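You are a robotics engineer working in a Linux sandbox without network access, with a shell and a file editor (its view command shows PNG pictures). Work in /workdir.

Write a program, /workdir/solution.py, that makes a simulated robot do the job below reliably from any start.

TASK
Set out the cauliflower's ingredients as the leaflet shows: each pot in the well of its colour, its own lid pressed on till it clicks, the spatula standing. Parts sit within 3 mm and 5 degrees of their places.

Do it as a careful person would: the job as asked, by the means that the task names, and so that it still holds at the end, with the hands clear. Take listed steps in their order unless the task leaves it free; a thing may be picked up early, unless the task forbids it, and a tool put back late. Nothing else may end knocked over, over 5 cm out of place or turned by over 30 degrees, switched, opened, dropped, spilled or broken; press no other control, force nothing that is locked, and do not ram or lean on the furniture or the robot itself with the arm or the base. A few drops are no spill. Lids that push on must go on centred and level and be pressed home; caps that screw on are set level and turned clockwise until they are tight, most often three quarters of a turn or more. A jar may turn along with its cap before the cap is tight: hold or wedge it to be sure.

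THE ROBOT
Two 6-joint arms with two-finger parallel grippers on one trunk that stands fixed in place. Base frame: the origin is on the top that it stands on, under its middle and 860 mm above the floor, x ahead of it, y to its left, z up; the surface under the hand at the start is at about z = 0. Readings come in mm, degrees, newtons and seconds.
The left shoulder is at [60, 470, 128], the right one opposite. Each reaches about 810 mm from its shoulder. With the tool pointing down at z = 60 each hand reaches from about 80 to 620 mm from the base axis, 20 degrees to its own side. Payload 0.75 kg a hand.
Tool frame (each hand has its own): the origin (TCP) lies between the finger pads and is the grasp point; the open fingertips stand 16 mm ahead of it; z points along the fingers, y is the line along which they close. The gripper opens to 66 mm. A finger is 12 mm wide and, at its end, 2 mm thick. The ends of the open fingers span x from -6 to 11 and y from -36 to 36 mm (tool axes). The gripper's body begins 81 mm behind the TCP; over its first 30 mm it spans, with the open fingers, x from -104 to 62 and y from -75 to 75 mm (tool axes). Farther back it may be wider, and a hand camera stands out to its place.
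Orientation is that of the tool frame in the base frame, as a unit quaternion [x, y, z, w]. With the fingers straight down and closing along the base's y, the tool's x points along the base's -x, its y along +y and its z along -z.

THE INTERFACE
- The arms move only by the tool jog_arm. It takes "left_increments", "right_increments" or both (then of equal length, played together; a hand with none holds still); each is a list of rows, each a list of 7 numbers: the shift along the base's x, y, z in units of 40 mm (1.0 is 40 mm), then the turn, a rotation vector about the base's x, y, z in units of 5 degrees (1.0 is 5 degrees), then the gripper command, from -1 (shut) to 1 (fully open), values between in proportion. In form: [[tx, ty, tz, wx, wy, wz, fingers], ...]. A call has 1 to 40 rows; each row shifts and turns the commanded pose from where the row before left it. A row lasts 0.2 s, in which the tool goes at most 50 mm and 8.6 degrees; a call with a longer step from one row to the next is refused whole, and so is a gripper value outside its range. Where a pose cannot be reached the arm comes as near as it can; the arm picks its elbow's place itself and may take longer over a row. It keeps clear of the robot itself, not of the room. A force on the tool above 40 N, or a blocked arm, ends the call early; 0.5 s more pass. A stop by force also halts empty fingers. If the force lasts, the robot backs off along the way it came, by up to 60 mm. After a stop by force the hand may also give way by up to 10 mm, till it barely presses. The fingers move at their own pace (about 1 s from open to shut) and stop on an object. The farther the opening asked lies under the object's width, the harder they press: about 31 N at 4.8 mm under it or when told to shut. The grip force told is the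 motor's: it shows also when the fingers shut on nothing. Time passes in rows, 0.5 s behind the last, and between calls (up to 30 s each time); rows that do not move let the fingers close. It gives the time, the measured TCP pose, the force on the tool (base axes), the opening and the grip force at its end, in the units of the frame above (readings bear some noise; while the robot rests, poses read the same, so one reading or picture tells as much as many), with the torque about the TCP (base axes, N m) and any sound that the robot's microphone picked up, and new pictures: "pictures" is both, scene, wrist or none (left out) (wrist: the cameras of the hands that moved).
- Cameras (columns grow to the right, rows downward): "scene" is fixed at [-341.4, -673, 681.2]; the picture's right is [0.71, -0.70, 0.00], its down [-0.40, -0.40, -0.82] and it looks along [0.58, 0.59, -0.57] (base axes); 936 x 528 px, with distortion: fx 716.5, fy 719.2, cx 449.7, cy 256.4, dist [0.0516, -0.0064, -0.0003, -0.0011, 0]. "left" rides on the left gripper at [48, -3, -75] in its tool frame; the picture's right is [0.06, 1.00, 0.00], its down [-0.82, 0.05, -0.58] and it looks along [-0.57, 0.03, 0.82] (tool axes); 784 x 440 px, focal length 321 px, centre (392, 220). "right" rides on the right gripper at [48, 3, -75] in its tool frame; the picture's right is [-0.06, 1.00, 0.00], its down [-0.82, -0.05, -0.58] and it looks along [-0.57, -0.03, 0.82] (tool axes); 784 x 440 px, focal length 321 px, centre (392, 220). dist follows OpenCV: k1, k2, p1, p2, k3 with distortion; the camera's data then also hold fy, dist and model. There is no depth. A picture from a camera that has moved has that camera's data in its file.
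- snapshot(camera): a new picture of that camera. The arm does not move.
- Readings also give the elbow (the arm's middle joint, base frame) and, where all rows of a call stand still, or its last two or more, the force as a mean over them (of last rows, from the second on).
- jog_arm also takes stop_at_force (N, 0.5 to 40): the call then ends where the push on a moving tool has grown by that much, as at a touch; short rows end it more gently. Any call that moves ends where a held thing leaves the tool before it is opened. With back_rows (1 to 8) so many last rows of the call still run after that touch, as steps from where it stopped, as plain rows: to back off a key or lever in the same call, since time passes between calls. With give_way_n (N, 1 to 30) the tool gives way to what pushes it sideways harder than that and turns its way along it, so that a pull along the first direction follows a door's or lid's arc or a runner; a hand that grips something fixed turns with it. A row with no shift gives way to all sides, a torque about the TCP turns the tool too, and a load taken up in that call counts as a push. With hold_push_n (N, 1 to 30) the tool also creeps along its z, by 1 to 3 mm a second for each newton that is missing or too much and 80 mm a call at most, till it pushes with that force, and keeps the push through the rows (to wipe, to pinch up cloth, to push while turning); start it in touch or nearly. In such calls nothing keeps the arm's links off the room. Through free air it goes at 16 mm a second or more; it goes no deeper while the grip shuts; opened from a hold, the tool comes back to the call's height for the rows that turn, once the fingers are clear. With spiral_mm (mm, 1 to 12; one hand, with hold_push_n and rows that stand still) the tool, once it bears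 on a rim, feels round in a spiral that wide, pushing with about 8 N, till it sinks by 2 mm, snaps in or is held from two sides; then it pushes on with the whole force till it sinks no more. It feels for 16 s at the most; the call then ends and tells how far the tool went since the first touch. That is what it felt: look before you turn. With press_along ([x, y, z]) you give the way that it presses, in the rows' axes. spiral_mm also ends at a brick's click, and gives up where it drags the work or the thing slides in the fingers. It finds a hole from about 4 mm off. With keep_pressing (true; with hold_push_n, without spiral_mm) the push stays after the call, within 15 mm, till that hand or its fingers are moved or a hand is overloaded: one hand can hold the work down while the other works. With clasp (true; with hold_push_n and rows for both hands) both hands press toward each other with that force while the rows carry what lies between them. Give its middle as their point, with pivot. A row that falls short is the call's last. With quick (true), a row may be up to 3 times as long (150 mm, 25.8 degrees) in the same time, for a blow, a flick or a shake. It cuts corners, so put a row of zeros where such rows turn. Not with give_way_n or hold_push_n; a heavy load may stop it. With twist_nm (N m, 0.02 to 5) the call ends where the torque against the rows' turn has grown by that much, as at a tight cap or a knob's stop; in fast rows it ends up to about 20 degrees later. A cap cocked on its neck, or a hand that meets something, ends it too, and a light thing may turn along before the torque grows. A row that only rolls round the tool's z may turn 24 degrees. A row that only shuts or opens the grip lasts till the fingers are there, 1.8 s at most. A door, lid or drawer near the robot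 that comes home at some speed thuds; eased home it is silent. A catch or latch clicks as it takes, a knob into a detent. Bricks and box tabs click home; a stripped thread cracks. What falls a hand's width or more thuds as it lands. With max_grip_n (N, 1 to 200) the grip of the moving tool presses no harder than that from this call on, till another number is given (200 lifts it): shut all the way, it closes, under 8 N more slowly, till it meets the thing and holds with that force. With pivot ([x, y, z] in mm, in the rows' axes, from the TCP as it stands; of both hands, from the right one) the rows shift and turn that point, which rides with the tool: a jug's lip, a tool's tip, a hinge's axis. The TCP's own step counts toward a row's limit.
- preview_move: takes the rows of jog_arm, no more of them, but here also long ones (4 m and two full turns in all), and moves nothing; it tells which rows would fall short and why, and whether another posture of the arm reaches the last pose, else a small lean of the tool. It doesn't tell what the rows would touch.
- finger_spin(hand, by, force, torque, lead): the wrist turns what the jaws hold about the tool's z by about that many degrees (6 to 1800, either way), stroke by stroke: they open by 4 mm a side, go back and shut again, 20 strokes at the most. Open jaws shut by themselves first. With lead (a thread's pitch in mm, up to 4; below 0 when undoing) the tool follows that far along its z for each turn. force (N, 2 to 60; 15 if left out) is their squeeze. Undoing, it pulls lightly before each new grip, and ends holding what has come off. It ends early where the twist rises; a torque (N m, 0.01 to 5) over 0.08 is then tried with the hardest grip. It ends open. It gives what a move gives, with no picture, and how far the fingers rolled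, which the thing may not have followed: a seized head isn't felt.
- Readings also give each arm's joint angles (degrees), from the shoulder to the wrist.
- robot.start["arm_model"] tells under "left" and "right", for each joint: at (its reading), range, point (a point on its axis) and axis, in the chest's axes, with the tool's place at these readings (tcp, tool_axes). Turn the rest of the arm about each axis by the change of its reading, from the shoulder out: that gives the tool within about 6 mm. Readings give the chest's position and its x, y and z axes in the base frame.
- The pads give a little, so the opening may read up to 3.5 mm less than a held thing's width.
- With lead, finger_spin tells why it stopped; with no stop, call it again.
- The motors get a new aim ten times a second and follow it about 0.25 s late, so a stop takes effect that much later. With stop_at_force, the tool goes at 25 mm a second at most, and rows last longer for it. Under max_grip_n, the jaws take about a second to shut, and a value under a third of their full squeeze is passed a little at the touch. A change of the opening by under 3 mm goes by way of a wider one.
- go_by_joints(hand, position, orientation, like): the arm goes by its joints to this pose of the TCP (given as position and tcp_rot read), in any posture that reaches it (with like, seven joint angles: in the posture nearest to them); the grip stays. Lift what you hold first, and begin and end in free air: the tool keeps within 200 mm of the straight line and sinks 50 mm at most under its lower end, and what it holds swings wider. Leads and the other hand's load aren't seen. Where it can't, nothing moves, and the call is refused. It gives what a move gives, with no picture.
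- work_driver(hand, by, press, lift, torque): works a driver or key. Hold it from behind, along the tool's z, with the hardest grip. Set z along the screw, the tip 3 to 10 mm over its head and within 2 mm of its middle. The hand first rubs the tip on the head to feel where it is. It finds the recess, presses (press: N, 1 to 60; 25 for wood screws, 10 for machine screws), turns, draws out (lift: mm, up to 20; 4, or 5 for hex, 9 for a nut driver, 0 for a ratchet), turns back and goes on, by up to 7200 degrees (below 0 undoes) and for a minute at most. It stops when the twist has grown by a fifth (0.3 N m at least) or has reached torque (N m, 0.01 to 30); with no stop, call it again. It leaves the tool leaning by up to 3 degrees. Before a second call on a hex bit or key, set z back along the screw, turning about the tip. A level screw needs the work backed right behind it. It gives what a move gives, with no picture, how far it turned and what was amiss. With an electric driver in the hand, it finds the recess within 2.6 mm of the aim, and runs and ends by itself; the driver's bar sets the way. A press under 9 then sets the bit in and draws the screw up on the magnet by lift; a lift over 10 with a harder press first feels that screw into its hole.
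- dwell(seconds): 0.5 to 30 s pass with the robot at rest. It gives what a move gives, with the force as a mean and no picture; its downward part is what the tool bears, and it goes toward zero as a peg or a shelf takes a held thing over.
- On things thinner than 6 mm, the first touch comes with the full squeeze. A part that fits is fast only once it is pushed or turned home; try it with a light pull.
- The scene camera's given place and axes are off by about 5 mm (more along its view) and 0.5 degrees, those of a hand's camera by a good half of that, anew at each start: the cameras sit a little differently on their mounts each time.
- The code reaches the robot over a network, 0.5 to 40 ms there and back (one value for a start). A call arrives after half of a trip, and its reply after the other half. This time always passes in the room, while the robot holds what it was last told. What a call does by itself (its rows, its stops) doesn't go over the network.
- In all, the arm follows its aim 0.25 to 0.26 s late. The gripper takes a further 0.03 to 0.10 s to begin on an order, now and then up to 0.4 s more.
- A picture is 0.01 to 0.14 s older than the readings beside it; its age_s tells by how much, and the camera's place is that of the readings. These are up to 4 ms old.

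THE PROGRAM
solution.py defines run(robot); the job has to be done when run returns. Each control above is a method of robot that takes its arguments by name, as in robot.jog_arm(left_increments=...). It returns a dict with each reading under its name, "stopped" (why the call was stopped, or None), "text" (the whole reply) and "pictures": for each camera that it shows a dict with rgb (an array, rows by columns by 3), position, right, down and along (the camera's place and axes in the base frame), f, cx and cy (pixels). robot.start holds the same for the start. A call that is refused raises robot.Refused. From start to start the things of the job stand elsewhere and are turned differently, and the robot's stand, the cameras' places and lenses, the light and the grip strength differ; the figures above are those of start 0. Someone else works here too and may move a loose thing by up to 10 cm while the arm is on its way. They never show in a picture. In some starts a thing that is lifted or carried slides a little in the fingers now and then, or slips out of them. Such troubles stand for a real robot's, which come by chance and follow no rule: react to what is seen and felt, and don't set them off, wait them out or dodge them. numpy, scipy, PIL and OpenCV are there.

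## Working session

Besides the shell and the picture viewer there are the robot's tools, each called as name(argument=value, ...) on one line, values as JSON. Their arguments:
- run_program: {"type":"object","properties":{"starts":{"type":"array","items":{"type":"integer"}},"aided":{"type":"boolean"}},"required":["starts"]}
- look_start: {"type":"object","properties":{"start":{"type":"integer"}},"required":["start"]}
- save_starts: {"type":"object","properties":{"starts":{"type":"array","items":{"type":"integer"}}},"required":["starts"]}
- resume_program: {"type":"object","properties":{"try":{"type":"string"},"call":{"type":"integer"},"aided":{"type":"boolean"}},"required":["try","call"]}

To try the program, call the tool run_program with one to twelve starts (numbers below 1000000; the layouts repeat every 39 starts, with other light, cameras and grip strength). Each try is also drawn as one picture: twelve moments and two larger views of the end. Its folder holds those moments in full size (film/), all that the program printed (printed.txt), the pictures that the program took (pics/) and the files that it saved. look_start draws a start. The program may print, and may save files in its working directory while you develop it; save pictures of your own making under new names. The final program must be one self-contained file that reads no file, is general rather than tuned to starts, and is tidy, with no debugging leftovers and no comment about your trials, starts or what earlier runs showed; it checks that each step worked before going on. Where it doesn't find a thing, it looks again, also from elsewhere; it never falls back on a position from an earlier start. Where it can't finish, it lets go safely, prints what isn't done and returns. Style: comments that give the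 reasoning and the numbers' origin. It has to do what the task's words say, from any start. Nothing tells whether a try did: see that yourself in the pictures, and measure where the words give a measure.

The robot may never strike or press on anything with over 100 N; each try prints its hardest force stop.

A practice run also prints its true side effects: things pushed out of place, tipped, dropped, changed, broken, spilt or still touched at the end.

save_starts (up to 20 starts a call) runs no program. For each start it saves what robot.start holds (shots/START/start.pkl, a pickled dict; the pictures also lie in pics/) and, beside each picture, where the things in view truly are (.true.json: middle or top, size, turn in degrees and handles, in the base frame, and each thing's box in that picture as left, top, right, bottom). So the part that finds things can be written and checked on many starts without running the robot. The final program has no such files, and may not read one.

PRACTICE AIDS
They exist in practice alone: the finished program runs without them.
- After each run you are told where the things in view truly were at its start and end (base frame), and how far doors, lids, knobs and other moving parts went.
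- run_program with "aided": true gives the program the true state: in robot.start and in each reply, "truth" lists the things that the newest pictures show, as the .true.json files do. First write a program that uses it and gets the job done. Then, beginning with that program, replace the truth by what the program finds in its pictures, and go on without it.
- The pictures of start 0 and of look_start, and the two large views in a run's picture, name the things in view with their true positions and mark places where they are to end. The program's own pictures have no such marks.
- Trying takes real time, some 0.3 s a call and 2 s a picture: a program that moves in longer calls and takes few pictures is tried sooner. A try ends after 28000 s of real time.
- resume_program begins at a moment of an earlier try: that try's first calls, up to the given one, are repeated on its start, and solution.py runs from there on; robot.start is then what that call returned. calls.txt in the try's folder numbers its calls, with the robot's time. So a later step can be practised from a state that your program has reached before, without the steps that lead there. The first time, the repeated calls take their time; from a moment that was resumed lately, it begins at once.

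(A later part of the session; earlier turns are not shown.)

```bash
cd /workdir; cat src/10_base.py src/20_vision.py
```

```text
"""Sets out the ingredient block: seven pots into their wells, their lids on, the spatula in.

The arms are soft and read their pose some degrees wrong, while a pot has 0.8 mm of room in its
well. So each hand first calibrates itself on the block's coloured rings, and every pick and
placement is then measured with the hand's camera and corrected before anything is touched.

Units are mm and radians. Positions are in the station frame unless noted: its origin lies on the
table under the block's middle, x points to the leaflet and y along the rows, to the orange well.
"""
import cv2
import numpy as np
from scipy.spatial.transform import Rotation

cv2.setNumThreads(1)

DEG = np.pi / 180
EX, EY, EZ = np.eye(3)

# The kit, measured in calibrated hand-camera pictures.
BOARD = (130.0, 410.0, 12.0)        # half sizes in x and y, height of the top
BLOCK = (90.0, 155.0, 48.0)
WELLS = {                           # x, y, radius of what goes in
    "purple": (48, -116, 17), "teal": (48, -44, 22), "yellow": (48, 32, 22),
    "orange": (48, 112, 27), "green": (-40, -75, 17), "red": (-40, -4, 17),
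    "blue": (-40, 75, 22), "pink": (-45, -132, 6)}
COLOURS = [c for c in WELLS if c != "pink"]     # the leaflet's order: back row, then front row
RING = (1.8, 5.6)                   # a well's painted ring, beyond the radius of what goes in
WELL_FLOOR, WELL_PLAY = 32.0, 0.8
POT_HEIGHT, POT_WALL = 40.0, 2.4
LID_HEIGHT, LID_DISC = 16.0, 10.0   # a disc with a plug beneath it
LID_OVERHANG, LID_LABEL = 0.5, 0.722    # the label's radius is a share of the lid's
SPATULA_LENGTH, HANDLE_RADIUS = 125.0, 6.0
BLADE, BLADE_ROUNDING = np.array([26.0, 8.0, 41.0]), 3.2
HOLDER = (85.0, -370.0, 14.0, 34.0)     # the spatula's stand on the board: x, y, radius, top


class Trouble(Exception):
    """A step did not work; the caller looks again and tries anew."""


def unit(v):
    return v / (np.linalg.norm(v, axis=-1, keepdims=True) + 1e-12)


def length(v):
    return float(np.linalg.norm(v))


def cross(a, b):
    """np.cross without its overhead, which would dominate the many small fits."""
    return a[..., [1, 2, 0]] * b[..., [2, 0, 1]] - a[..., [2, 0, 1]] * b[..., [1, 2, 0]]


def angle(a, b):
    return float(np.arccos(np.clip(unit(a) @ unit(b), -1, 1)))


def wrap(a):
    return (a + np.pi) % (2 * np.pi) - np.pi


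def ramp(x, low, high):
    return np.clip((x - low) / (high - low), 0, 1)


def rotation(v):
    return cv2.Rodrigues(np.asarray(v, float))[0]


def rotvec(R):
    return cv2.Rodrigues(np.ascontiguousarray(R))[0].ravel()


def turn_onto(a, b):
    """The least rotation that takes direction a to direction b."""
    return rotation(unit(cross(a, b)) * angle(a, b))


def spokes(axis, count):
    """Evenly spread unit vectors square to the axis."""
    first = unit(cross(axis, EX if abs(axis[0]) < 0.8 else EY))
    a = np.arange(count)[:, None] * 2 * np.pi / count
    return np.cos(a) * first + np.sin(a) * cross(axis, first)


class Pose:
    """A rigid frame; @ chains frames or maps points out of the frame."""

    def __init__(self, p=(0, 0, 0), R=np.eye(3)):
        self.p, self.R = np.asarray(p, float), R

    def __matmul__(self, other):
        if isinstance(other, Pose):
            return Pose(self.p + self.R @ other.p, self.R @ other.R)
        return np.asarray(other, float) @ self.R.T + self.p

    def __add__(self, shift):
        return Pose(self.p + shift, self.R)

    @property
    def axis(self):
        return self.R[:, 2]

    def inverse(self):
        return Pose(-self.R.T @ self.p, self.R.T)

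    def nudged(self, step):
        """Shifted by step[:3] and turned about its own origin by step[3:]."""
        return Pose(self.p + step[:3], rotation(step[3:]) @ self.R)

    def step_to(self, other):
        return np.r_[other.p - self.p, rotvec(other.R @ self.R.T)]


def level(pose):
    """The nearest pose that only shifts along the table and turns about the vertical."""
    return Pose(pose.p * [1, 1, 0], rotation(np.arctan2(pose.R[1, 0], pose.R[0, 0]) * EZ))


class Block:
    """The block with its wells. It lies loose on the board, so its pose is kept up to date."""

    def __init__(self, pose=Pose()):
        self.pose = pose

    def well(self, colour, z=BLOCK[2]):
        return self.pose @ [*WELLS[colour][:2], z]

    def ring(self, colour, beyond=RING[1], count=48):
        return self.well(colour) + (WELLS[colour][2] + beyond) * spokes(EZ, count)

    def ground(self, points):
        """Heights of the surface under points: block, board or table."""
        on_block = np.all(abs(self.pose.inverse() @ points)[..., :2] < BLOCK[:2], -1)
        on_board = np.all(abs(points[..., :2]) < BOARD[:2], -1)
        return np.maximum(on_block * BLOCK[2], on_board * BOARD[2])
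# ---------------------------------------------------------------------------------- pictures

# Hue (degrees), its half range, and the least saturation, after white balance. Yellow and orange
# need a high saturation because the board and the walnut have the same hues.
PAINT = {"purple": (272, 26, 0.26), "teal": (182, 24, 0.30), "yellow": (54, 14, 0.48),
         "orange": (27, 12, 0.60), "green": (115, 35, 0.26), "red": (0, 14, 0.48),
         "blue": (222, 18, 0.36), "pink": (333, 20, 0.17)}
# The rings' colours under neutral light, against which a camera's cast is measured.
NEUTRAL = {"purple": (123, 83, 166), "teal": (49, 139, 146), "green": (84, 153, 80),
           "blue": (58, 95, 182), "red": (184, 66, 62)}

# A finger in the tool frame, y counted outward from half the opening; triangulated from pictures
# of the open and the shut gripper. First its three clean silhouette edges, each with the side on
# which the background lies, then the corners of its blade and of its root.
FINGER_EDGES = [((9.1, 1.5, 15.5), (18.1, 22, -30), (1, 1, 1)),
                ((9.1, 0, 15.5), (-0.7, 0, 15.5), (0, -1, 0)),
                ((-0.7, 0, 15.5), (-17.6, 4.7, -30), (-1, -1, 0))]
FINGER_HULLS = [np.array(corners, float) for corners in (
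    [(9.1, 0, 15.5), (9.1, 1.5, 15.5), (-0.7, 0, 15.5), (-0.7, 1.5, 15.5),
     (20.5, 4, -42), (20.5, 27.5, -42), (-28, 7, -58), (-28, 30, -58)],
    [(21, 4, -38), (21, 33, -38), (27, 4, -47), (27, 33, -47), (28, 4, -60), (28, 33, -60)])]


def paint_share(rgb, colour):
    """How surely (0 to 1) each pixel shows the given paint, a white label or a black finger."""
    hue, sat, value = cv2.split(cv2.cvtColor(rgb, cv2.COLOR_RGB2HSV))
    if colour == "white":
        return ramp(sat, 0.32, 0.2) * ramp(value, 70, 110)
    if colour == "black":
        return ramp(value, 110, 70)
    middle, half, least = PAINT[colour]
    off = np.abs((hue - middle + 180) % 360 - 180)
    return (ramp(off, half + 4, half - 4) * ramp(sat, least - 0.07, least + 0.07)
            * ramp(sat * value, 14, 28))


class View:
    """A hand camera's picture with the camera's pose (axes: right, down, along)."""

    def __init__(self, picture, pose, balance):
        self.rgb = cv2.GaussianBlur(np.asarray(picture["rgb"], np.uint8), (0, 0), 0.6)
        self.focal, self.centre = picture["f"], np.array([picture["cx"], picture["cy"]])
        self.pose, self.balance = pose, balance
        self.whole = np.zeros(self.rgb.shape[:2], np.uint8)
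        self.whole[4:-4, 4:-4] = 1
        self.clear = self.whole.copy()      # the fingers get blanked in this one

    def project(self, points):
        local = (points - self.pose.p) @ self.pose.R
        return local[..., :2] / np.maximum(local[..., 2:], 1.0) * self.focal + self.centre

    def scale(self, point):
        """Pixels per mm at a point."""
        return self.focal / max((point - self.pose.p) @ self.pose.axis, 1.0)

    def on_level(self, pixel, z):
        ray = self.pose.R @ np.r_[(pixel - self.centre) / self.focal, 1]
        return self.pose.p + ray * (z - self.pose.p[2]) / min(ray[2], -0.05)

    def colours(self, pixels=None):
        rgb = self.rgb
        if pixels is not None:
            rgb = cv2.remap(rgb, pixels.astype(np.float32), None, cv2.INTER_LINEAR)
        return rgb * self.balance.astype(np.float32)

    def shows(self, pixels, mask=None):
        mask = self.clear if mask is None else mask
        column, row = np.clip(np.round(pixels), 0, np.array(mask.shape[::-1]) - 1).astype(int).T
        return mask[row, column] > 0

    def cover(self, mask, points, margin):
        """Blanks the convex body with these corners in the mask."""
        if np.min((points - self.pose.p) @ self.pose.axis) > 2:
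            hull = cv2.convexHull(np.round(self.project(points)).astype(np.int32))
            cv2.fillConvexPoly(mask, hull, 0)
            cv2.polylines(mask, [hull], True, 0, 2 * margin + 1)

    def blobs(self, colour, mask):
        """Middle (pixels) and convex outline of each patch of a paint."""
        patch = ((paint_share(self.colours(), colour) > 0.5) & (mask > 0)).astype(np.uint8)
        patch = cv2.morphologyEx(patch, cv2.MORPH_CLOSE, np.ones((3, 3), np.uint8))
        for contour in cv2.findContours(patch, cv2.RETR_EXTERNAL, cv2.CHAIN_APPROX_SIMPLE)[0]:
            hull = cv2.convexHull(contour)
            m = cv2.moments(hull)
            if m["m00"] > 60:
                yield np.array([m["m10"], m["m01"]]) / m["m00"], hull

    def edges(self, points, tangents, outward, colour, reach, mask=None, crease=0.0, glossy=0.0):
        """Seeks the paint's border across each model edge point, within reach pixels.

        A crease may have the same paint on both sides. A glossy wall mirrors its surroundings, so
        there any sharp border counts for a little. Gives for the points in view: the point, the
        offset's gradient by the point's position, the offset in pixels and the edge's quality.
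        """
        pixels = self.project(points)
        seen = self.shows(pixels, mask)
        points, pixels, tangents, outward = (a[seen] for a in (points, pixels, tangents, outward))
        crease, glossy = ((a + np.zeros(len(seen)))[seen, None] for a in (crease, glossy))
        if not len(points):
            return points, points, np.zeros(0), np.zeros(0)
        normal = unit(self.project(points + 0.1 * tangents) - pixels)[:, ::-1] * [1, -1]
        side = np.sum(normal * (self.project(points + 0.1 * outward) - pixels), 1, keepdims=True)
        normal *= np.where(side < 0, -1, 1)
        steps = np.arange(-reach - 2.5, reach + 2.6, 0.5)
        rgb = self.colours(pixels[:, None] + normal[:, None] * steps[:, None])
        share = paint_share(rgb, colour)
        inside = np.maximum(share[:, :-8], share[:, 2:-6])
        outside = np.minimum(share[:, 8:], share[:, 6:-2])
        jump = np.linalg.norm(rgb[:, 6:-2] - rgb[:, 2:-6], axis=2)
        border = np.maximum(np.clip(inside - (0.8 - 0.45 * crease) * outside, 0, 1),
                            glossy * np.minimum(0.35, 14 / np.maximum(jump, 1)) * (1 - outside + inside))
        steps, each = steps[4:-4], np.arange(len(points))
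        score = border * jump + 0.02 * glossy * jump
        best = 1 + np.argmax((score / (1 + (steps / (reach + 1)) ** 2))[:, 1:-1], 1)
        before, at, after = (jump[each, best + k] for k in (-1, 0, 1))
        peak = np.clip((after - before) / (2 * np.maximum(2 * at - before - after, 1e-3)), -1, 1)
        quality = np.maximum(ramp(border[each, best], 0.15, 0.6), 0.45 * glossy[:, 0]) * ramp(at, 8, 24)
        depth = np.maximum((points - self.pose.p) @ self.pose.axis, 1.0)
        slant = np.sum(normal * (pixels - self.centre), 1) / self.focal
        gradient = np.c_[normal, -slant] @ self.pose.R.T * (self.focal / depth)[:, None]
        return points, gradient, steps[best] + 0.5 * peak, quality


def robust_step(edges, pivot, spread, pull, reach):
    """One outlier-proof least-squares step of a rigid model towards its measured edges.

    spread is the expected error of each of the six coordinates and pull the step back to the
    expected pose. Gives the step and the information that the edges alone hold.
    """
    points, gradient, offset, quality = (np.concatenate(a) for a in zip(*edges))
    J = np.hstack([gradient, cross(points - pivot, gradient)])
    prior, step = 1 / np.asarray(spread) ** 2, np.zeros(6)
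    tolerance = max(0.6, reach / 4)
    for widen in (2, 1, 1):
        weight = quality / (1 + ((offset - J @ step) / (tolerance * widen)) ** 2) / tolerance ** 2
        information = (J.T * weight) @ J
        step = np.linalg.solve(information + np.diag(prior), J.T @ (weight * offset) + prior * pull)
    return step, information


def agreement(edges, tolerance=1.3):
    """For each edge point, how well (0 to 1) the picture bears it out."""
    return np.concatenate([quality * ramp(np.abs(offset), 1.6 * tolerance, 0.6 * tolerance)
                           for _, _, offset, quality in edges])


def fit_rings(view, block, spread, hidden=(), reaches=(8, 4, 2, 2)):
    """Fits the block's rings; hidden lists the corners of bodies that stand in the way.

    Gives the camera's pose, the information on it, how many rings fit well, and how many should.
    """
    mask = view.clear.copy()
    for corners in hidden:
        view.cover(mask, corners, 4)
    expected, radial = view.pose, spokes(EZ, 48)

    def measure(reach):
        return [view.edges(block.ring(c), cross(EZ, radial), radial, c, reach, mask) for c in WELLS]

    for reach in reaches:
        # Moving the camera is the same as moving the block the opposite way about the camera.
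        step, information = robust_step(measure(reach), view.pose.p, spread,
                                        -view.pose.step_to(expected), reach)
        view.pose = view.pose.nudged(-step)
    edges = measure(2)
    count = sum(min(1.0, agreement([e]).sum() / 30) for e in edges)
    fitted, view.pose = view.pose, expected
    return fitted, information, count, sum(min(1.0, len(e[0]) / 36) for e in edges)


def find_block(view):
    """The camera's pose in the block's frame, from a view whose own pose is only roughly level.

    Any two patches of different paints propose a place for the block; the proposal that meets
    most other patches is then made exact on the rings. None if no block is in the picture.
    """
    patches = []
    for colour in COLOURS:
        for middle, hull in view.blobs(colour, view.clear):
            point = view.on_level(middle, BLOCK[2])
            radius = np.sqrt(cv2.contourArea(hull) / np.pi) / view.scale(point)
            if 0.55 < radius / (WELLS[colour][2] + RING[1]) < 1.4:
                patches.append((complex(*WELLS[colour][:2]), complex(*point[:2]), middle))
    wells, places = (np.array([p[k] for p in patches]) for k in (0, 1))
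    best = (4, None)
    for i in range(len(patches)):
        for j in np.flatnonzero(wells[:i] != wells[i]):
            turn = (places[i] - places[j]) / (wells[i] - wells[j])
            miss = np.abs(places[i] + turn * (wells - wells[i]) - places)
            merit = np.sum(ramp(miss, 20, 8))
            if 0.8 < abs(turn) < 1.25 and merit > best[0]:
                best = (merit, np.flatnonzero(miss < 14))
    if best[1] is None:
        return None
    points = np.array([[wells[i].real, wells[i].imag, BLOCK[2]] for i in best[1]])
    matrix = np.array([[view.focal, 0, view.centre[0]], [0, view.focal, view.centre[1]], [0, 0, 1]])
    solved, turn, shift = cv2.solvePnP(points, np.array([patches[i][2] for i in best[1]]), matrix,
                                       None, flags=cv2.SOLVEPNP_SQPNP)
    if not solved:
        return None
    rough, view.pose = view.pose, Pose(shift.ravel(), rotation(turn.ravel())).inverse()
    pose, _, count, _ = fit_rings(view, Block(), [30] * 3 + [0.1] * 3, reaches=(10, 8, 6, 4, 2, 2))
    view.pose = rough
    return pose if count > 3.8 and pose.p[2] > BLOCK[2] else None


def colour_cast(view, block):
    """Channel gains that bring the rings in a well-placed view to their neutral colours."""
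    ratios = []
    for colour, neutral in NEUTRAL.items():
        pixels = view.project(block.ring(colour, np.mean(RING), 36))
        pixels = pixels[view.shows(pixels)]
        if len(pixels) > 12:
            seen = np.median(view.colours(pixels[None])[0], 0) / view.balance
            ratios.append(np.log(np.array(neutral) / np.maximum(seen, 1)))
    # Glare greys every ring; over rings of opposite hues that cancels, and the cast remains.
    if len(ratios) < 4:
        return None
    cast = np.mean(ratios, 0)
    return cast - cast.mean()


def fit_fingers(view, width):
    """Where the open fingers are in a view whose pose is given in the tool frame.

    Gives the camera's true place in the tool frame, or None if the edges do not fit.
    """
    share = np.linspace(0.1, 0.9, 14)[:, None]
    lines = [(((np.array(a) + share * np.subtract(b, a)) + [0, width / 2, 0]) * [1, side, 1],
              np.tile(unit(np.subtract(b, a)) * [1, side, 1], (len(share), 1)),
              np.tile(np.multiply(out, [1, side, 1]), (len(share), 1)))
             for a, b, out in FINGER_EDGES for side in (-1, 1)]
    given = view.pose
    for reach in (36, 24, 12, 6, 3, 3):
        edges = [view.edges(*line, "black", reach) for line in lines]
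        step, _ = robust_step(edges, view.pose.p, [6] * 3 + [1e-5] * 3,
                              -view.pose.step_to(given), reach)
        view.pose = view.pose + -step[:3]
    return view.pose.p if agreement(edges, 2.0).mean() > 0.5 else None
```

```bash
cd /workdir; cat src/30_arm.py
```

```text
# -------------------------------------------------------------------------------------- arms

DOWN = np.diag([-1.0, 1.0, -1.0])   # fingers down, camera on the robot's side
FULL_OPENING = 66.0
JOINTS = [0, 1, 3, 4, 5, 6]         # of the seven that are read, the third is fixed
# From the readings' lag behind the commands: a joint's sag per unit of its weight's lever, and
# half the dead band that friction gives it, without and per unit of that lever.
SAG = np.array([0, 1.04, 0.57, 0, 0, 0]) * DEG
FRICTION = np.array([[0.3, 0.1, 0.15, 0.15, 0.15, 0.33], [0, 0.56, 0.2, 0, 0, 0]]) * DEG
# The joints' stiffness (N mm per radian), from the torques read while pressing on the block.
STIFFNESS = np.array([3300, 3300, 3100, 1800, 1800, 1800]) / DEG
# Expected size of each calibration figure: six joint zeros, sag of shoulder and elbow, shift of
# the arm's base, shift and turn of the tool. The task's description gives their order.
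CALIBRATION_SPREAD = np.r_[np.array([1, 1, 1, 2.5, 2.5, 2.5, 0.4, 0.4]) * DEG,
                           [1.0] * 3, [0.8] * 3, [0.4 * DEG] * 3]
# What that model leaves unexplained in a camera's pose.
MODEL_SCATTER = np.r_[[0.35] * 3, [0.07 * DEG] * 3]


def about_z(a):
    c, s = np.cos(a), np.sin(a)
    return np.array([[c, -s, 0], [s, c, 0], [0, 0, 1]])


def about_y(a):
    c, s = np.cos(a), np.sin(a)
    return np.array([[c, 0, s], [0, 1, 0], [-s, 0, c]])


class Linkage:
    """An arm's nominal kinematics in the base frame: waist, shoulder, elbow and a ball wrist."""

    def __init__(self, start, side):
        model = start["arm_model"][side]
        at, point, axis = (np.array(model[key], float)[JOINTS] for key in ("at", "point", "axis"))
        self.limits = np.array(model["range"])[JOINTS] * DEG
        self.shoulder = point[1] + start["chest position"]
        upper, self.fore = point[2] - point[1], length(point[4] - point[2])
        self.upper, self.hand = length(upper), length(model["tcp"] - point[4])
        self.crank = np.arctan2(cross(EZ, upper) @ axis[1], upper[2]) - at[1] * DEG
        self.sense = np.sign([axis[0, 2], 1, 1, axis[3] @ (point[4] - point[2]), 1,
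                              axis[5] @ (model["tcp"] - point[4])])

    def forward(self, q):
        """The tool's pose, and a point and the direction of each joint's axis."""
        a = q * self.sense
        waist = about_z(a[0])
        elbow = self.shoulder + waist @ about_y(a[1] + self.crank)[:, 2] * self.upper
        fore = waist @ about_y(a[1] + a[2]) @ about_z(a[3])
        wrist = elbow + fore[:, 2] * self.fore
        R = fore @ about_y(a[4]) @ about_z(a[5])
        axes = np.array([EZ, waist[:, 1], waist[:, 1], fore[:, 2], fore[:, 1], R[:, 2]])
        return (Pose(wrist + R[:, 2] * self.hand, R),
                np.array([self.shoulder, self.shoulder, elbow, wrist, wrist, wrist]),
                axes * self.sense[:, None])

    def inverse(self, pose):
        """Joint angles with the elbow up, and by how much the wrist stays within reach."""
        w = pose.p - pose.axis * self.hand - self.shoulder
        spare = self.upper + self.fore - length(w)
        d = np.clip(length(w), 50, self.upper + self.fore - 0.01)
        waist, lean = np.arctan2(w[1], w[0]), np.arctan2(np.hypot(w[0], w[1]), w[2])
        gap = self.upper ** 2 - self.fore ** 2
        shoulder = lean - np.arccos((d * d + gap) / (2 * d * self.upper)) - self.crank
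        fore = lean + np.arccos((d * d - gap) / (2 * d * self.fore))
        M = (about_z(waist) @ about_y(fore)).T @ pose.R
        return self.sense * [waist, shoulder, fore - shoulder, np.arctan2(M[1, 2], M[0, 2]),
                             np.arccos(np.clip(M[2, 2], -1, 1)), np.arctan2(M[2, 1], -M[2, 0])], spare


class Calibration:
    """Where the robot stands in the station, and how each arm differs from its readings."""

    def __init__(self):
        self.base = Pose()
        self.arms, self.sightings = [], []

    def solve(self, rounds=1):
        """Least squares over all camera poses that the rings have given so far."""
        n = len(CALIBRATION_SPREAD)
        for _ in range(rounds):
            H = np.diag(np.r_[1e-6, 1e-6, 1e-2, np.tile(CALIBRATION_SPREAD ** -2, len(self.arms))])
            g = -H @ np.concatenate([np.zeros(3)] + [arm.figures for arm in self.arms])
            for arm, q, mount, seen, weight in self.sightings:
                camera, own = arm.camera_jacobian(q, mount)
                J, first = np.zeros((6, len(g))), 3 + n * self.arms.index(arm)
                J[0, 0] = J[1, 1] = 1
                J[:, 2] = np.r_[cross(EZ, camera.p - self.base.p), EZ]
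                J[:, first:first + n] = own
                miss = camera.step_to(seen)
                if rounds == 1:     # once roughly solved, a sighting far off is an outlier
                    weight = weight / (1 + miss @ weight @ miss / 30)
                H += J.T @ weight @ J
                g += J.T @ weight @ miss
            step = np.linalg.solve(H, g)
            self.base = self.base.nudged(np.r_[step[:2], 0, 0, 0, step[2]])
            for k, arm in enumerate(self.arms):
                arm.figures = arm.figures + step[3 + n * k:3 + n * (k + 1)]

    def add(self, arm, mount, seen, information, rounds=1):
        # Edge points are not independent of each other, hence the factor on their scatter.
        scatter = 4 * np.linalg.inv(information + 1e-6 * np.eye(6)) + np.diag(MODEL_SCATTER ** 2)
        self.sightings.append((arm, arm.q, mount, seen, np.linalg.inv(scatter)))
        self.solve(rounds)


class Arm:
    """One arm with its camera. It takes and gives true tool poses in the station frame."""

    def __init__(self, robot, side, calibration):
        self.robot, self.side, self.calibration = robot, side, calibration
        calibration.arms.append(self)
        self.linkage = Linkage(robot.start, side)
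        self.figures = np.zeros(len(CALIBRATION_SPREAD))
        self.camera_shift, self.balance = np.zeros(3), np.ones(3)
        self.mounts, self.sounds = [], []
        self.trim = np.zeros((2, 6))        # learnt lag of each joint, going backward and forward
        self.local = np.zeros(6)            # what the last picture added to the calibrated pose
        self.opening = FULL_OPENING         # as commanded
        self.read(robot.start)
        self.reset_aim()

    def read(self, reply):
        self.reply, self.picture = reply, reply["pictures"].get(self.side)
        # The joints are read to a tenth of a degree and the position to 0.2 mm; together they
        # give the joints best. The orientation's reading sticks in small moves and is left out.
        q = np.array(reply[self.side + "_joint angles"])[JOINTS] * DEG
        tool, points, axes = self.linkage.forward(q)
        J = cross(axes, tool.p - points)
        self.q = q + J @ np.linalg.solve(J.T @ J + (0.2 / (0.04 * DEG)) ** 2 * np.eye(3),
                                         reply[self.side + "_position"] - tool.p)
        self.reading = self.linkage.forward(self.q)[0]
        self.width = reply[self.side + "_width"]

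    def reset_aim(self):
        """Takes the command to lie on the reading, as it roughly does at first and after a stop."""
        self.aim, self.driven, self.drag = self.reading, self.q, np.zeros(6)

    def anchor(self):
        """Makes the command exactly known by giving it outright; for free air only."""
        self.reset_aim()
        self.aim = self.aim_for(self.q)
        self.read(self.robot.go_by_joints(hand=self.side, position=self.aim.p.tolist(),
                                          orientation=Rotation.from_matrix(self.aim.R).as_quat().tolist(),
                                          like=list(self.reply[self.side + "_joint angles"])))

    # ---- kinematics

    def levers(self, q):
        """The weight's levers on shoulder and elbow, each as a share of the link's length."""
        fore = np.sin(q[1] + q[2])
        return np.array([0, np.sin(q[1] + self.linkage.crank) + 0.6 * fore, fore, 0, 0, 0])

    def joint_errors(self, q):
        return self.figures[:6] + self.levers(q) * np.r_[0, self.figures[6:8], 0, 0, 0]

    def ends(self):
        """The calibrated frames before the first joint and behind the last."""
        return (self.calibration.base @ Pose(self.figures[8:11]),
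                Pose(self.figures[11:14], rotation(self.figures[14:17])))

    def pose_at(self, q):
        root, tool = self.ends()
        return root @ self.linkage.forward(q + self.joint_errors(q))[0] @ tool

    def joints_for(self, pose):
        root, tool = self.ends()
        q, spare = self.linkage.inverse(root.inverse() @ pose @ tool.inverse())
        return q - self.joint_errors(q), spare

    def camera_jacobian(self, q, mount):
        """The camera's pose, and its derivative by the calibration figures."""
        root, tool = self.ends()
        flange, points, axes = self.linkage.forward(q + self.joint_errors(q))
        flange, points, axes = root @ flange, root @ points, axes @ root.R.T
        camera = flange @ tool @ mount
        joints = np.hstack([cross(axes, camera.p - points), axes])
        zero = np.zeros((3, 3))
        return camera, np.vstack([
            joints, (joints * self.levers(q)[:, None])[1:3], np.hstack([root.R.T, zero]),
            np.hstack([flange.R.T, zero]),
            np.hstack([cross(flange.R.T, camera.p - flange.p), flange.R.T])]).T

    @property
    def pose(self):
        return self.pose_at(self.q).nudged(self.local)

    @property
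    def shoulder(self):
        return self.calibration.base @ self.linkage.shoulder

    def bearing(self, point):
        """Direction in which the arm stretches towards a point."""
        return np.arctan2(*(point - self.shoulder)[1::-1])

    def forearm(self, pose):
        """Points along the forearm when the tool is at a pose."""
        _, points, _ = self.linkage.forward(self.joints_for(pose)[0])
        return self.calibration.base @ np.linspace(points[2], points[3], 7)

    def ease(self, pose):
        """How far (radians) the pose stays from joint limits and singularities; below 0: out."""
        q, spare = self.joints_for(pose)
        limits = self.linkage.limits
        return min(np.min(q - limits[:, 0]) - 4 * DEG, np.min(limits[:, 1] - q) - 4 * DEG,
                   q[4] - 18 * DEG, 125 * DEG - abs(q[3]), 110 * DEG - abs(q[0]),
                   (spare - 8) * DEG)

    # ---- moving

    def send(self, aims, picture=False):
        """Plays commanded base-frame poses, one a row. A stop on the way is a Trouble."""
        rows, last = [], self.aim
        fingers = 2 * min(self.opening, FULL_OPENING) / FULL_OPENING - 1
        for aim in aims:
            step = last.step_to(aim)
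            # A row takes 50 mm and 8.6 degrees at most, in units of 40 mm and 5 degrees.
            count = int(max(length(step[:3]) / 48, length(step[3:]) / (8.3 * DEG))) + 1
            rows += [(np.r_[step[:3] / 40, step[3:] / (5 * DEG)] / count).tolist() + [fingers]] * count
            last = aim
        for first in range(0, len(rows), 40):
            options = {"pictures": "wrist"} if picture and first + 40 >= len(rows) else {}
            self.read(self.robot.jog_arm(**{self.side + "_increments": rows[first:first + 40]},
                                         **options))
            self.sounds += [line for line in self.reply["text"].lower().splitlines()
                            if line.startswith("heard")]
            if self.reply["stopped"]:
                self.reset_aim()
                raise Trouble(f"the {self.side} arm was stopped: {self.reply['stopped']}")
        self.aim = last

    def heard(self, *words):
        return any(word in line for word in words for line in self.sounds)

    def aim_for(self, q):
        """The command that holds the joints at q, each leading by its friction where it drags."""
        levers = self.levers(q)
        lead = self.drag * (FRICTION[0] + FRICTION[1] * abs(levers)) - SAG * levers
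        trim = (self.trim[0] * (1 - self.drag) + self.trim[1] * (1 + self.drag)) / 2
        return self.linkage.forward(q + lead + trim)[0]

    def follow(self, path, rest=1, free=True, picture=False, push=0.0):
        """Takes the tool through true poses, one a row, and lets it rest for some rows.

        After a move through free air, a share of what still misses is learnt for the next one;
        not all of it, since each joint comes to rest at random by some 0.12 degrees. A downward
        push (N, one for all rows or one each) is the joints' give under that force, commanded
        ahead: just aiming deeper would also shove sideways and tilt the hand.
        """
        aims, run = [], np.zeros(6)     # how far each joint has gone since it last turned back
        before = self.q  #dbg
        for pose, force in zip(path, push + np.zeros(len(path))):
            q = self.joints_for(pose.nudged(-self.local))[0]
            tool, points, axes = self.linkage.forward(q)
            q = q - force * cross(axes, tool.p - points)[:, 2] / STIFFNESS
            step = q - self.driven
            onward = step * self.drag > 0
            moves = onward | (abs(step) > 0.12 * DEG)
            run = np.where(moves, run * onward + abs(step), run)
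            self.drag = np.where(moves, np.sign(step), self.drag)
            self.driven = np.where(moves, q, self.driven)
            aims.append(self.aim_for(q))
        self.send(aims + aims[-1:] * rest, picture)
        keep_move(self, q, before, free, rest, len(path), run)  #dbg
        if free and rest:
            learnt = np.clip(q - self.q, -DEG, DEG) * [0.5, 0.5, 0.5, 0.2, 0.2, 0.2] * (run > 0.3 * DEG)
            self.trim += learnt * (0.7 + 0.3 * np.outer([-1, 1], self.drag))
            self.driven = self.q

    def relax(self):
        """Takes the command back to where the tool is, so that it pushes on nothing."""
        self.drag, self.driven = np.zeros(6), self.q
        self.send([self.aim_for(self.q)] * 2)

    def set_fingers(self, opening):
        self.opening = opening
        self.send([self.aim] * 3)

    def line(self, start, end, stride):
        step = start.step_to(end)
        count = int(max(length(step[:3]) / stride, length(step[3:]) / (stride * 0.25 * DEG))) + 1
        return [start.nudged(step * k / count) for k in range(1, count + 1)]

    def arc(self, start, end, stride):
        """A path that swings about the shoulder and turns the hand the way its wrist allows."""
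        def polar(pose):
            bearing = self.bearing(pose.p - pose.axis * self.linkage.hand)
            heading = np.arctan2(-pose.R[0, 1], pose.R[1, 1])
            heading = bearing + wrap(heading - bearing)
            return (np.array([self.bearing(pose.p), length((pose.p - self.shoulder)[:2]),
                              pose.p[2], heading]), about_z(-heading) @ pose.R)

        (a, lean), (b, last_lean) = polar(start), polar(end)
        turn = rotvec(last_lean @ lean.T)
        span = max(length([(b[0] - a[0]) * max(a[1], b[1]), b[1] - a[1], b[2] - a[2]]),
                   np.hypot(b[3] - a[3], length(turn)) / (0.17 * DEG))
        count = int(span / stride) + 1
        path = []
        for share in np.arange(1, count + 1) / count:
            bearing, radius, z, heading = a + share * (b - a)
            p = self.shoulder + radius * np.array([np.cos(bearing), np.sin(bearing), 0])
            path.append(Pose([p[0], p[1], z], about_z(heading) @ rotation(share * turn) @ lean))
        return path

    # ---- looking

    def mount(self, picture):
        """The camera's pose in the tool frame, as the mean over all pictures so far."""
        axes = np.column_stack([picture[key] for key in ("right", "down", "along")])
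        self.mounts.append(self.reading.inverse() @ Pose(picture["position"], axes))
        u, _, v = np.linalg.svd(np.mean([m.R for m in self.mounts], 0))
        return Pose(np.mean([m.p for m in self.mounts], 0) + self.camera_shift, u @ v)

    def view(self):
        """The picture of the last call, or a new one, placed by the calibration alone."""
        if self.picture is None:
            self.picture = self.robot.snapshot(camera=self.side)["pictures"][self.side]
        picture = self.picture
        mount, hand = self.mount(picture), self.pose_at(self.q)
        view = View(picture, hand @ mount, self.balance)
        view.mount = mount
        for side in (-1, 1):
            for hull in FINGER_HULLS:
                view.cover(view.clear, hand @ ((hull + [0, self.width / 2, 0]) * [1, side, 1]), 4)
        return view
```

```bash
cd /workdir; cat src/40_parts.py
```

```text
# ------------------------------------------------------------------------------------- parts


def upright(top, axis=EZ):
    """The pose of a round part whose top lies at a point."""
    return Pose(top, turn_onto(EZ, axis) if axis[2] > -0.999 else DOWN)


class Part:
    """Something to be put in place. Its frame lies in the middle of its top, z out of the top."""

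    def __init__(self, block, kind, colour, radius, height):
        self.block, self.kind, self.colour, self.name = block, kind, colour, f"{colour} {kind}"
        self.radius, self.height = radius, height
        self.pose, self.last_seen = None, None
        self.placed = False
        self.handled = False    # it has been in a hand, so it may be anywhere, in any posture
        self.sightings = []     # views that show it where it now is

    def middle(self, pose=None):
        return (pose or self.pose) @ (-self.height / 2 * EZ)

    def lose(self):
        self.last_seen = self.pose or self.last_seen
        self.pose, self.placed, self.sightings = None, False, []

    def gaps(self, pose):
        """How far each point of the shape is above the surface beneath it."""
        corners = pose @ self.shape
        return corners[:, 2] - self.block.ground(corners)

    def resting(self, middle, axis):
        """The pose with this axis that stands on whatever surface is under its lowest point."""
        pose = self.posed(middle + axis * self.height / 2, axis)
        heights = (pose @ self.shape)[:, 2]
        return pose + -EZ * self.gaps(pose)[heights < heights.min() + 1].min()

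    def fit(self, views, pose, shift, turn, reach_mm, held=False):
        """Fits the pose to the views, expecting it to be off by about shift and turn."""
        expected, spread = pose, np.r_[np.ones(3) * shift, np.ones(3) * turn]
        for share in (1, 0.6, 0.3) + (0.2,) * held + (0, 0):
            reaches = [int(max(2, min(share * reach_mm * v.scale(pose.p), 30))) for v in views]
            edges = [self.edges(v, pose, reach, held) for v, reach in zip(views, reaches)]
            pose = pose.nudged(robust_step(edges, pose.p, spread, pose.step_to(expected),
                                           max(reaches))[0])
        return pose

    def merit(self, views, pose, held=False):
        """The share of the part's looks that the views bear out; little if little is in view."""
        found, faces = [], []
        for view in views:
            tolerance = max(1.0, 0.45 * view.scale(pose.p))
            found.append(agreement([self.edges(view, pose, int(2 + tolerance), held)], tolerance))
            faces.append(self.face_agreement(view, pose))
        found, faces = np.concatenate(found), [f for f in faces if f is not None]
        return found.sum() / max(len(found) + 4, 55) * (0.4 + 0.6 * np.mean(faces or [0.8]))

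    def oddness(self, pose):
        """How unlikely (0 to about 0.3) it is that the part has come to rest in this pose."""
        gaps, corners = self.gaps(pose), pose @ self.shape
        if self.handled and np.all(self.block.ground(corners) == BLOCK[2]):
            return 0.3 * (gaps.min() < WELL_FLOOR - BLOCK[2] - 4)   # wells and pots hold it anyhow
        tilt = np.arccos(min(abs(pose.axis[2]), 1))
        # To lean, it needs an edge under it or beside it.
        wider = corners + 6 * unit((corners - corners.mean(0)) * [1, 1, 0])
        unpropped = 8 * DEG < tilt < 82 * DEG and np.ptp(self.block.ground(wider)) == 0
        return (0.2 * ramp(abs(gaps.min()), 3, 9) + 0.15 * unpropped
                + (0.03 if self.handled else 0.15) * (pose.axis[2] < -0.5))

    def in_sight(self, view, pose=None):
        """The share of the part that lies in the view's clear area."""
        return view.shows(view.project((pose or self.pose) @ self.shape)).mean()

    def miss(self, pose):
        """How far a pose is from the part's place: at its middle, and in angle."""
        return length(self.middle(pose) - self.middle(self.home)), angle(pose.axis, EZ)


class Round(Part):
    """A pot or a lid."""

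    def __init__(self, block, kind, colour):
        is_lid = kind == "lid"
        super().__init__(block, kind, colour, WELLS[colour][2] + LID_OVERHANG * is_lid,
                         LID_HEIGHT if is_lid else POT_HEIGHT)
        self.side = LID_DISC if is_lid else POT_HEIGHT      # height of the full-width cylinder
        self.wall = (0.5, LID_DISC) if is_lid else (0, POT_HEIGHT - 1)      # between its chamfers
        self.entry = LID_HEIGHT - LID_DISC if is_lid else BLOCK[2] - WELL_FLOOR
        self.patch = (self.radius, self.height / 2)     # size and depth of its painted part
        rim = spokes(EZ, 20)
        self.shape = np.vstack([rim * self.radius, rim * self.radius - self.side * EZ]
                               + [rim * (self.radius - 3.5) - self.height * EZ] * is_lid)

    posed = staticmethod(upright)

    @property
    def home(self):
        return upright(self.block.well(self.colour, WELL_FLOOR + POT_HEIGHT + LID_DISC * (self.kind == "lid")))

    def turns(self, pose, count):
        """Rotations that are as good as the pose's; those with a level y come first."""
        across = cross(EZ, pose.axis)
        first = unit(across) if length(across) > 0.05 else EY
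        first = unit(first - (first @ pose.axis) * pose.axis)
        frame = np.column_stack([cross(first, pose.axis), first, pose.axis])
        return [frame @ about_z(k * 2 * np.pi / count) for k in range(count)]

    def edges(self, view, pose, reach, held=False):
        """Measures the outline, the rim, and the label's or the filling's border.

        A held part lies before the fingers, and often over a well or a pot of its own paint: its
        wall is then sought only once its top has settled where it must be.
        """
        axis, r, eye = pose.axis, self.radius, view.pose.p - pose.p
        out = spokes(axis, 64 if held else 40)
        along, facing = cross(axis, out), out @ eye > r
        top_seen, foot_seen = axis @ eye > 0, axis @ eye < -self.side
        with_wall = not (held and top_seen and reach > 3)
        sets = []       # points, tangents, outward, crease, glossy

        def circle(radius, depth, keep, outward, crease, glossy):
            sets.append([np.broadcast_to(a, shape)[keep] for a, shape in zip(
                (radius * out - depth * axis, along, outward, crease, glossy),
                [out.shape] * 3 + [len(out)] * 2)])

        circle(r, self.wall[0], (facing | top_seen) & (with_wall | ~facing),
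               out if top_seen else axis, facing & top_seen, facing & (not top_seen))
        if with_wall:
            circle(r, self.wall[1], facing | foot_seen, out if foot_seen else -axis,
                   facing & foot_seen, facing & (not foot_seen))
        if top_seen and self.kind == "lid":
            circle(r * LID_LABEL, 0, facing | True, -out, 0, 0)
        elif top_seen:      # beyond the far inner edge lies the inner wall, with no clear border
            circle(r - POT_WALL, 0, out @ eye > r - POT_WALL, -out, 0, 0)
        aside = eye - (eye @ axis) * axis
        if length(aside) > 1.3 * r and with_wall:
            depths = np.arange(3, self.side - 1, 4)[:, None] * axis
            for sign in (-1, 1):
                flank = rotation(sign * np.arccos(r / length(aside)) * axis) @ unit(aside)
                sets.append((r * flank - depths, np.tile(axis, (len(depths), 1)),
                             np.tile(flank, (len(depths), 1)), np.zeros(len(depths)), np.ones(len(depths))))
        points, tangents, outward, crease, glossy = (np.concatenate(a) for a in zip(*sets))
        return view.edges(pose.p + points, tangents, outward, self.colour, reach,
                          view.whole if held else view.clear, crease, glossy)

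    def face_agreement(self, view, pose):
        """How well the end that faces the camera looks as it should; None if it is edge-on."""
        eye = unit(view.pose.p - pose.p)
        steep = eye @ pose.axis
        if abs(steep) < 0.35 or (self.kind == "pot" and 0 < steep < 0.7):
            return None
        centre = pose.p if steep > 0 else pose.p - self.height * pose.axis
        if self.kind == "pot" and steep > 0:    # the filling shows behind the near rim
            centre = centre + 0.3 * self.radius * (eye - steep * pose.axis)
        pixels = view.project(centre + spokes(pose.axis, 12) * self.radius
                              * (0.6 if self.kind == "lid" else 0.3))
        pixels = pixels[view.shows(pixels)]
        if len(pixels) < 6:
            return None
        rgb = view.colours(pixels[None])
        painted = paint_share(rgb, self.colour).mean()
        if steep < 0:
            return painted
        if self.kind == "lid":
            return min(1.0, 1.2 * paint_share(rgb, "white").mean())
        return 0.8 if self.colour == "yellow" else 1 - painted      # butter is yellow itself

    def settled(self, views, pose):
        """The pose made exact if the part evidently stands or lies flat on a surface."""
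        axis = pose.axis
        if abs(axis[2]) > np.cos(8 * DEG):
            axis, turn = EZ * np.sign(axis[2]), 1e-4
        elif abs(axis[2]) < np.sin(8 * DEG):
            axis, turn = unit(axis * [1, 1, 0]), np.array([1e-4, 1e-4, 0.1])
        else:
            return pose
        flat = self.resting(self.middle(pose), axis)
        if abs(self.middle(flat)[2] - self.middle(pose)[2]) > 6:
            return pose
        flat = self.fit(views, flat, np.array([4, 4, 0.3]), turn, 3)
        return flat if self.merit(views, flat) > self.merit(views, pose) - 0.06 else pose

    def guesses(self, view, pixel):
        """Poses from which to start fitting: upright, leaning, lying and upside down."""
        ring = spokes(EZ, 8)
        lying = list(ring) if self.kind == "pot" or self.handled else []
        for axis in [EZ] + [unit(0.7 * way + EZ) for way in ring[::2]] + lying + [-EZ] * self.handled:
            middle = view.on_level(pixel, 20)
            for _ in range(2):
                middle = view.on_level(pixel, self.middle(self.resting(middle, axis))[2])
            yield self.resting(middle, axis)
        if self.handled and length(view.project(self.middle(self.home)) - pixel) < 30 * view.scale(self.home.p):
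            yield self.home
            yield self.home + self.entry * EZ


class Spatula(Part):
    """A rounded blade on a round handle. Its x runs across the blade, its y through it."""

    def __init__(self, block):
        super().__init__(block, "spatula", "pink", BLADE[0] / 2, SPATULA_LENGTH)
        self.entry, self.patch = BLOCK[2] - WELL_FLOOR, (14, BLADE[2] / 2)
        signs = np.array([(x, y, z) for x in (-1, 1) for y in (-1, 1) for z in (-1, 1)])
        self.core = signs * (BLADE / 2 - BLADE_ROUNDING) - BLADE[2] / 2 * EZ
        self.shape = np.vstack([signs * BLADE / 2 - BLADE[2] / 2 * EZ] + [
            HANDLE_RADIUS * spokes(EZ, 8) - depth * EZ for depth in np.linspace(BLADE[2], self.height, 4)])

    @property
    def home(self):
        """As in the leaflet, the blade stands along the rows."""
        return Pose(self.block.well("pink", WELL_FLOOR + self.height), self.block.pose.R @ about_z(np.pi / 2))

    def posed(self, top, axis):
        across = unit(cross(EZ, axis)) if axis[2] < 0.99 else EY
        return Pose(top, np.column_stack([across, cross(axis, across), axis]))

    def turns(self, pose, count=2):
        return [pose.R, pose.R @ about_z(np.pi)]

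    def miss(self, pose):
        return super().miss(pose)[0], min(length(rotvec(R @ self.home.R.T)) for R in self.turns(pose))

    def gaps(self, pose):
        foot = pose @ (-self.height * EZ)
        in_hole = length((foot - self.block.well("pink"))[:2]) < 8
        return super().gaps(pose) + in_hole * self.entry

    def oddness(self, pose):
        return 0.2 * ramp(abs(self.gaps(pose).min()), 4, 12)

    def edges(self, view, pose, reach, held=False):
        """Measures the blade's outline and, once that has settled, the handle's."""
        corners, sets = pose @ self.core, []
        outline = corners[cv2.convexHull(view.project(corners).astype(np.float32), returnPoints=False).ravel()]
        for a, b in zip(outline, np.roll(outline, -1, 0)):
            count = max(1, int(length(b - a) / 2))
            out = unit(cross(b - a, a - view.pose.p))
            out = out * np.sign(out @ (a - corners.mean(0)))
            sets += [(a + (k + 0.5) / count * (b - a) + BLADE_ROUNDING * out, unit(b - a), out, 0)
                     for k in range(count)]
        if reach <= 8:
            eye = view.pose.p - pose.p
            flank = unit(cross(pose.axis, eye))
            sets += [(pose.p - depth * pose.axis + HANDLE_RADIUS * side, pose.axis, side, 1)
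                     for depth in np.arange(BLADE[2] + 14, self.height - self.entry * (not held), 5)
                     for side in (flank, -flank)]
            sets += [(pose.p - self.height * pose.axis + HANDLE_RADIUS * out, cross(pose.axis, out), out, 1)
                     for out in spokes(pose.axis, 16) if held and out @ eye > HANDLE_RADIUS]
        points, tangents, outward, wooden = map(np.array, zip(*sets))
        # The fingers lie on the blade itself, so they hide it even when it is held.
        return view.edges(points, tangents, outward, self.colour, reach, view.clear, 0, wooden)

    def face_agreement(self, view, pose):
        pixels = view.project(pose @ np.array([(x, 0, -z) for x in (-8, 0, 8) for z in (8, 20, 32)]))
        pixels = pixels[view.shows(pixels)]
        return paint_share(view.colours(pixels[None]), self.colour).mean() if len(pixels) else None

    def settled(self, views, pose):
        return self.fit(views, pose, 2, 0.05, 2)

    def guesses(self, view, pixel):
        """Standing in the holder or in the block, turned any way, or lying."""
        for floor in (BOARD[2], WELL_FLOOR):
            top = view.on_level(pixel, floor + self.height - BLADE[2] / 2) + BLADE[2] / 2 * EZ
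            for turn in np.arange(4) * np.pi / 4:
                yield Pose(top, about_z(turn))
        for axis in list(spokes(EZ, 12)) * self.handled:
            blade = view.on_level(pixel, self.block.ground(view.on_level(pixel, 20)) + HANDLE_RADIUS)
            yield self.posed(blade + BLADE[2] / 2 * axis, axis)


def on_table(point):
    """Whether a point lies where parts can be: short of leaflet and wall, hob and bowl."""
    far = 215 if abs(point[1]) < 200 else 330
    return -330 < point[0] < far and -560 < point[1] < 520


def identify(candidates, views, view, pixel):
    """Which of the parts, in which pose, best explains a patch of paint: merit, part, pose."""
    tries = []
    for part in candidates:
        for pose in part.guesses(view, pixel):
            pose = part.fit([view], pose, np.array([10, 10, 6]), 0.3, 8)
            tries.append((part.merit([view], pose) - 0.5 * part.oddness(pose), part, pose))
    tries.sort(key=lambda t: -t[0])
    judged = []
    for first, part, pose in tries[:5]:
        if first > 0.6 * tries[0][0]:
            seen = [v for v in views if v is view or part.in_sight(v, pose) > 0.7]
            pose = part.settled(seen, part.fit(seen, pose, 6, 0.2, 6))
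            judged.append((part.merit(seen, pose) - part.oddness(pose), part, pose))
    return max(judged, key=lambda t: t[0], default=(0, None, None))


def detect(parts, colour, views):
    """Seeks the loose parts of a colour in the views. Gives {part: (merit, pose)}."""
    own = [p for p in parts if p.colour == colour]
    loose = [p for p in own if not p.placed]
    if not loose:
        return {}
    size, patches = loose[0].patch[0], []
    for view in views:
        mask = view.clear.copy()
        # A well and a pot in it have the same paint; only what was handled can have got there.
        if not any(p.handled for p in loose):
            view.cover(mask, loose[0].block.ring(colour), 2)
            for part in own:
                if part.placed:
                    view.cover(mask, part.pose @ part.shape, 3)
        for pixel, hull in view.blobs(colour, mask):
            points = [view.on_level(pixel, z) for z in ((10, 125) if colour == "pink" else (25, 25))]
            share = np.sqrt(cv2.contourArea(hull) / np.pi) / size / [view.scale(p) for p in points]
            if any(map(on_table, points)) and share[0] > 0.55 and share[1] < 2.2:
                rim = hull[:, 0] + 4 * unit(hull[:, 0] - pixel)
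                patches.append((view.shows(rim, mask).mean() ** 4 * min(share[1], 1) ** 2
                                * np.sqrt(view.scale(points[0])), view, pixel))
    found = {}
    for _, view, pixel in sorted(patches, key=lambda p: -p[0])[:10]:
        if any(merit > 0.6 and length(view.project(pose @ (-part.patch[1] * EZ)) - pixel)
               < part.radius * view.scale(pose.p) for part, (merit, pose) in found.items()):
            continue
        merit, part, pose = identify(loose, views, view, pixel)
        if merit > max(0.4, found.get(part, (0,))[0]):
            found[part] = (merit, pose)
    if len(found) == 2:
        worse, better = sorted(found, key=lambda p: found[p][0])
        if length(worse.middle(found[worse][1]) - better.middle(found[better][1])) < worse.radius:
            del found[worse]
    return found
```

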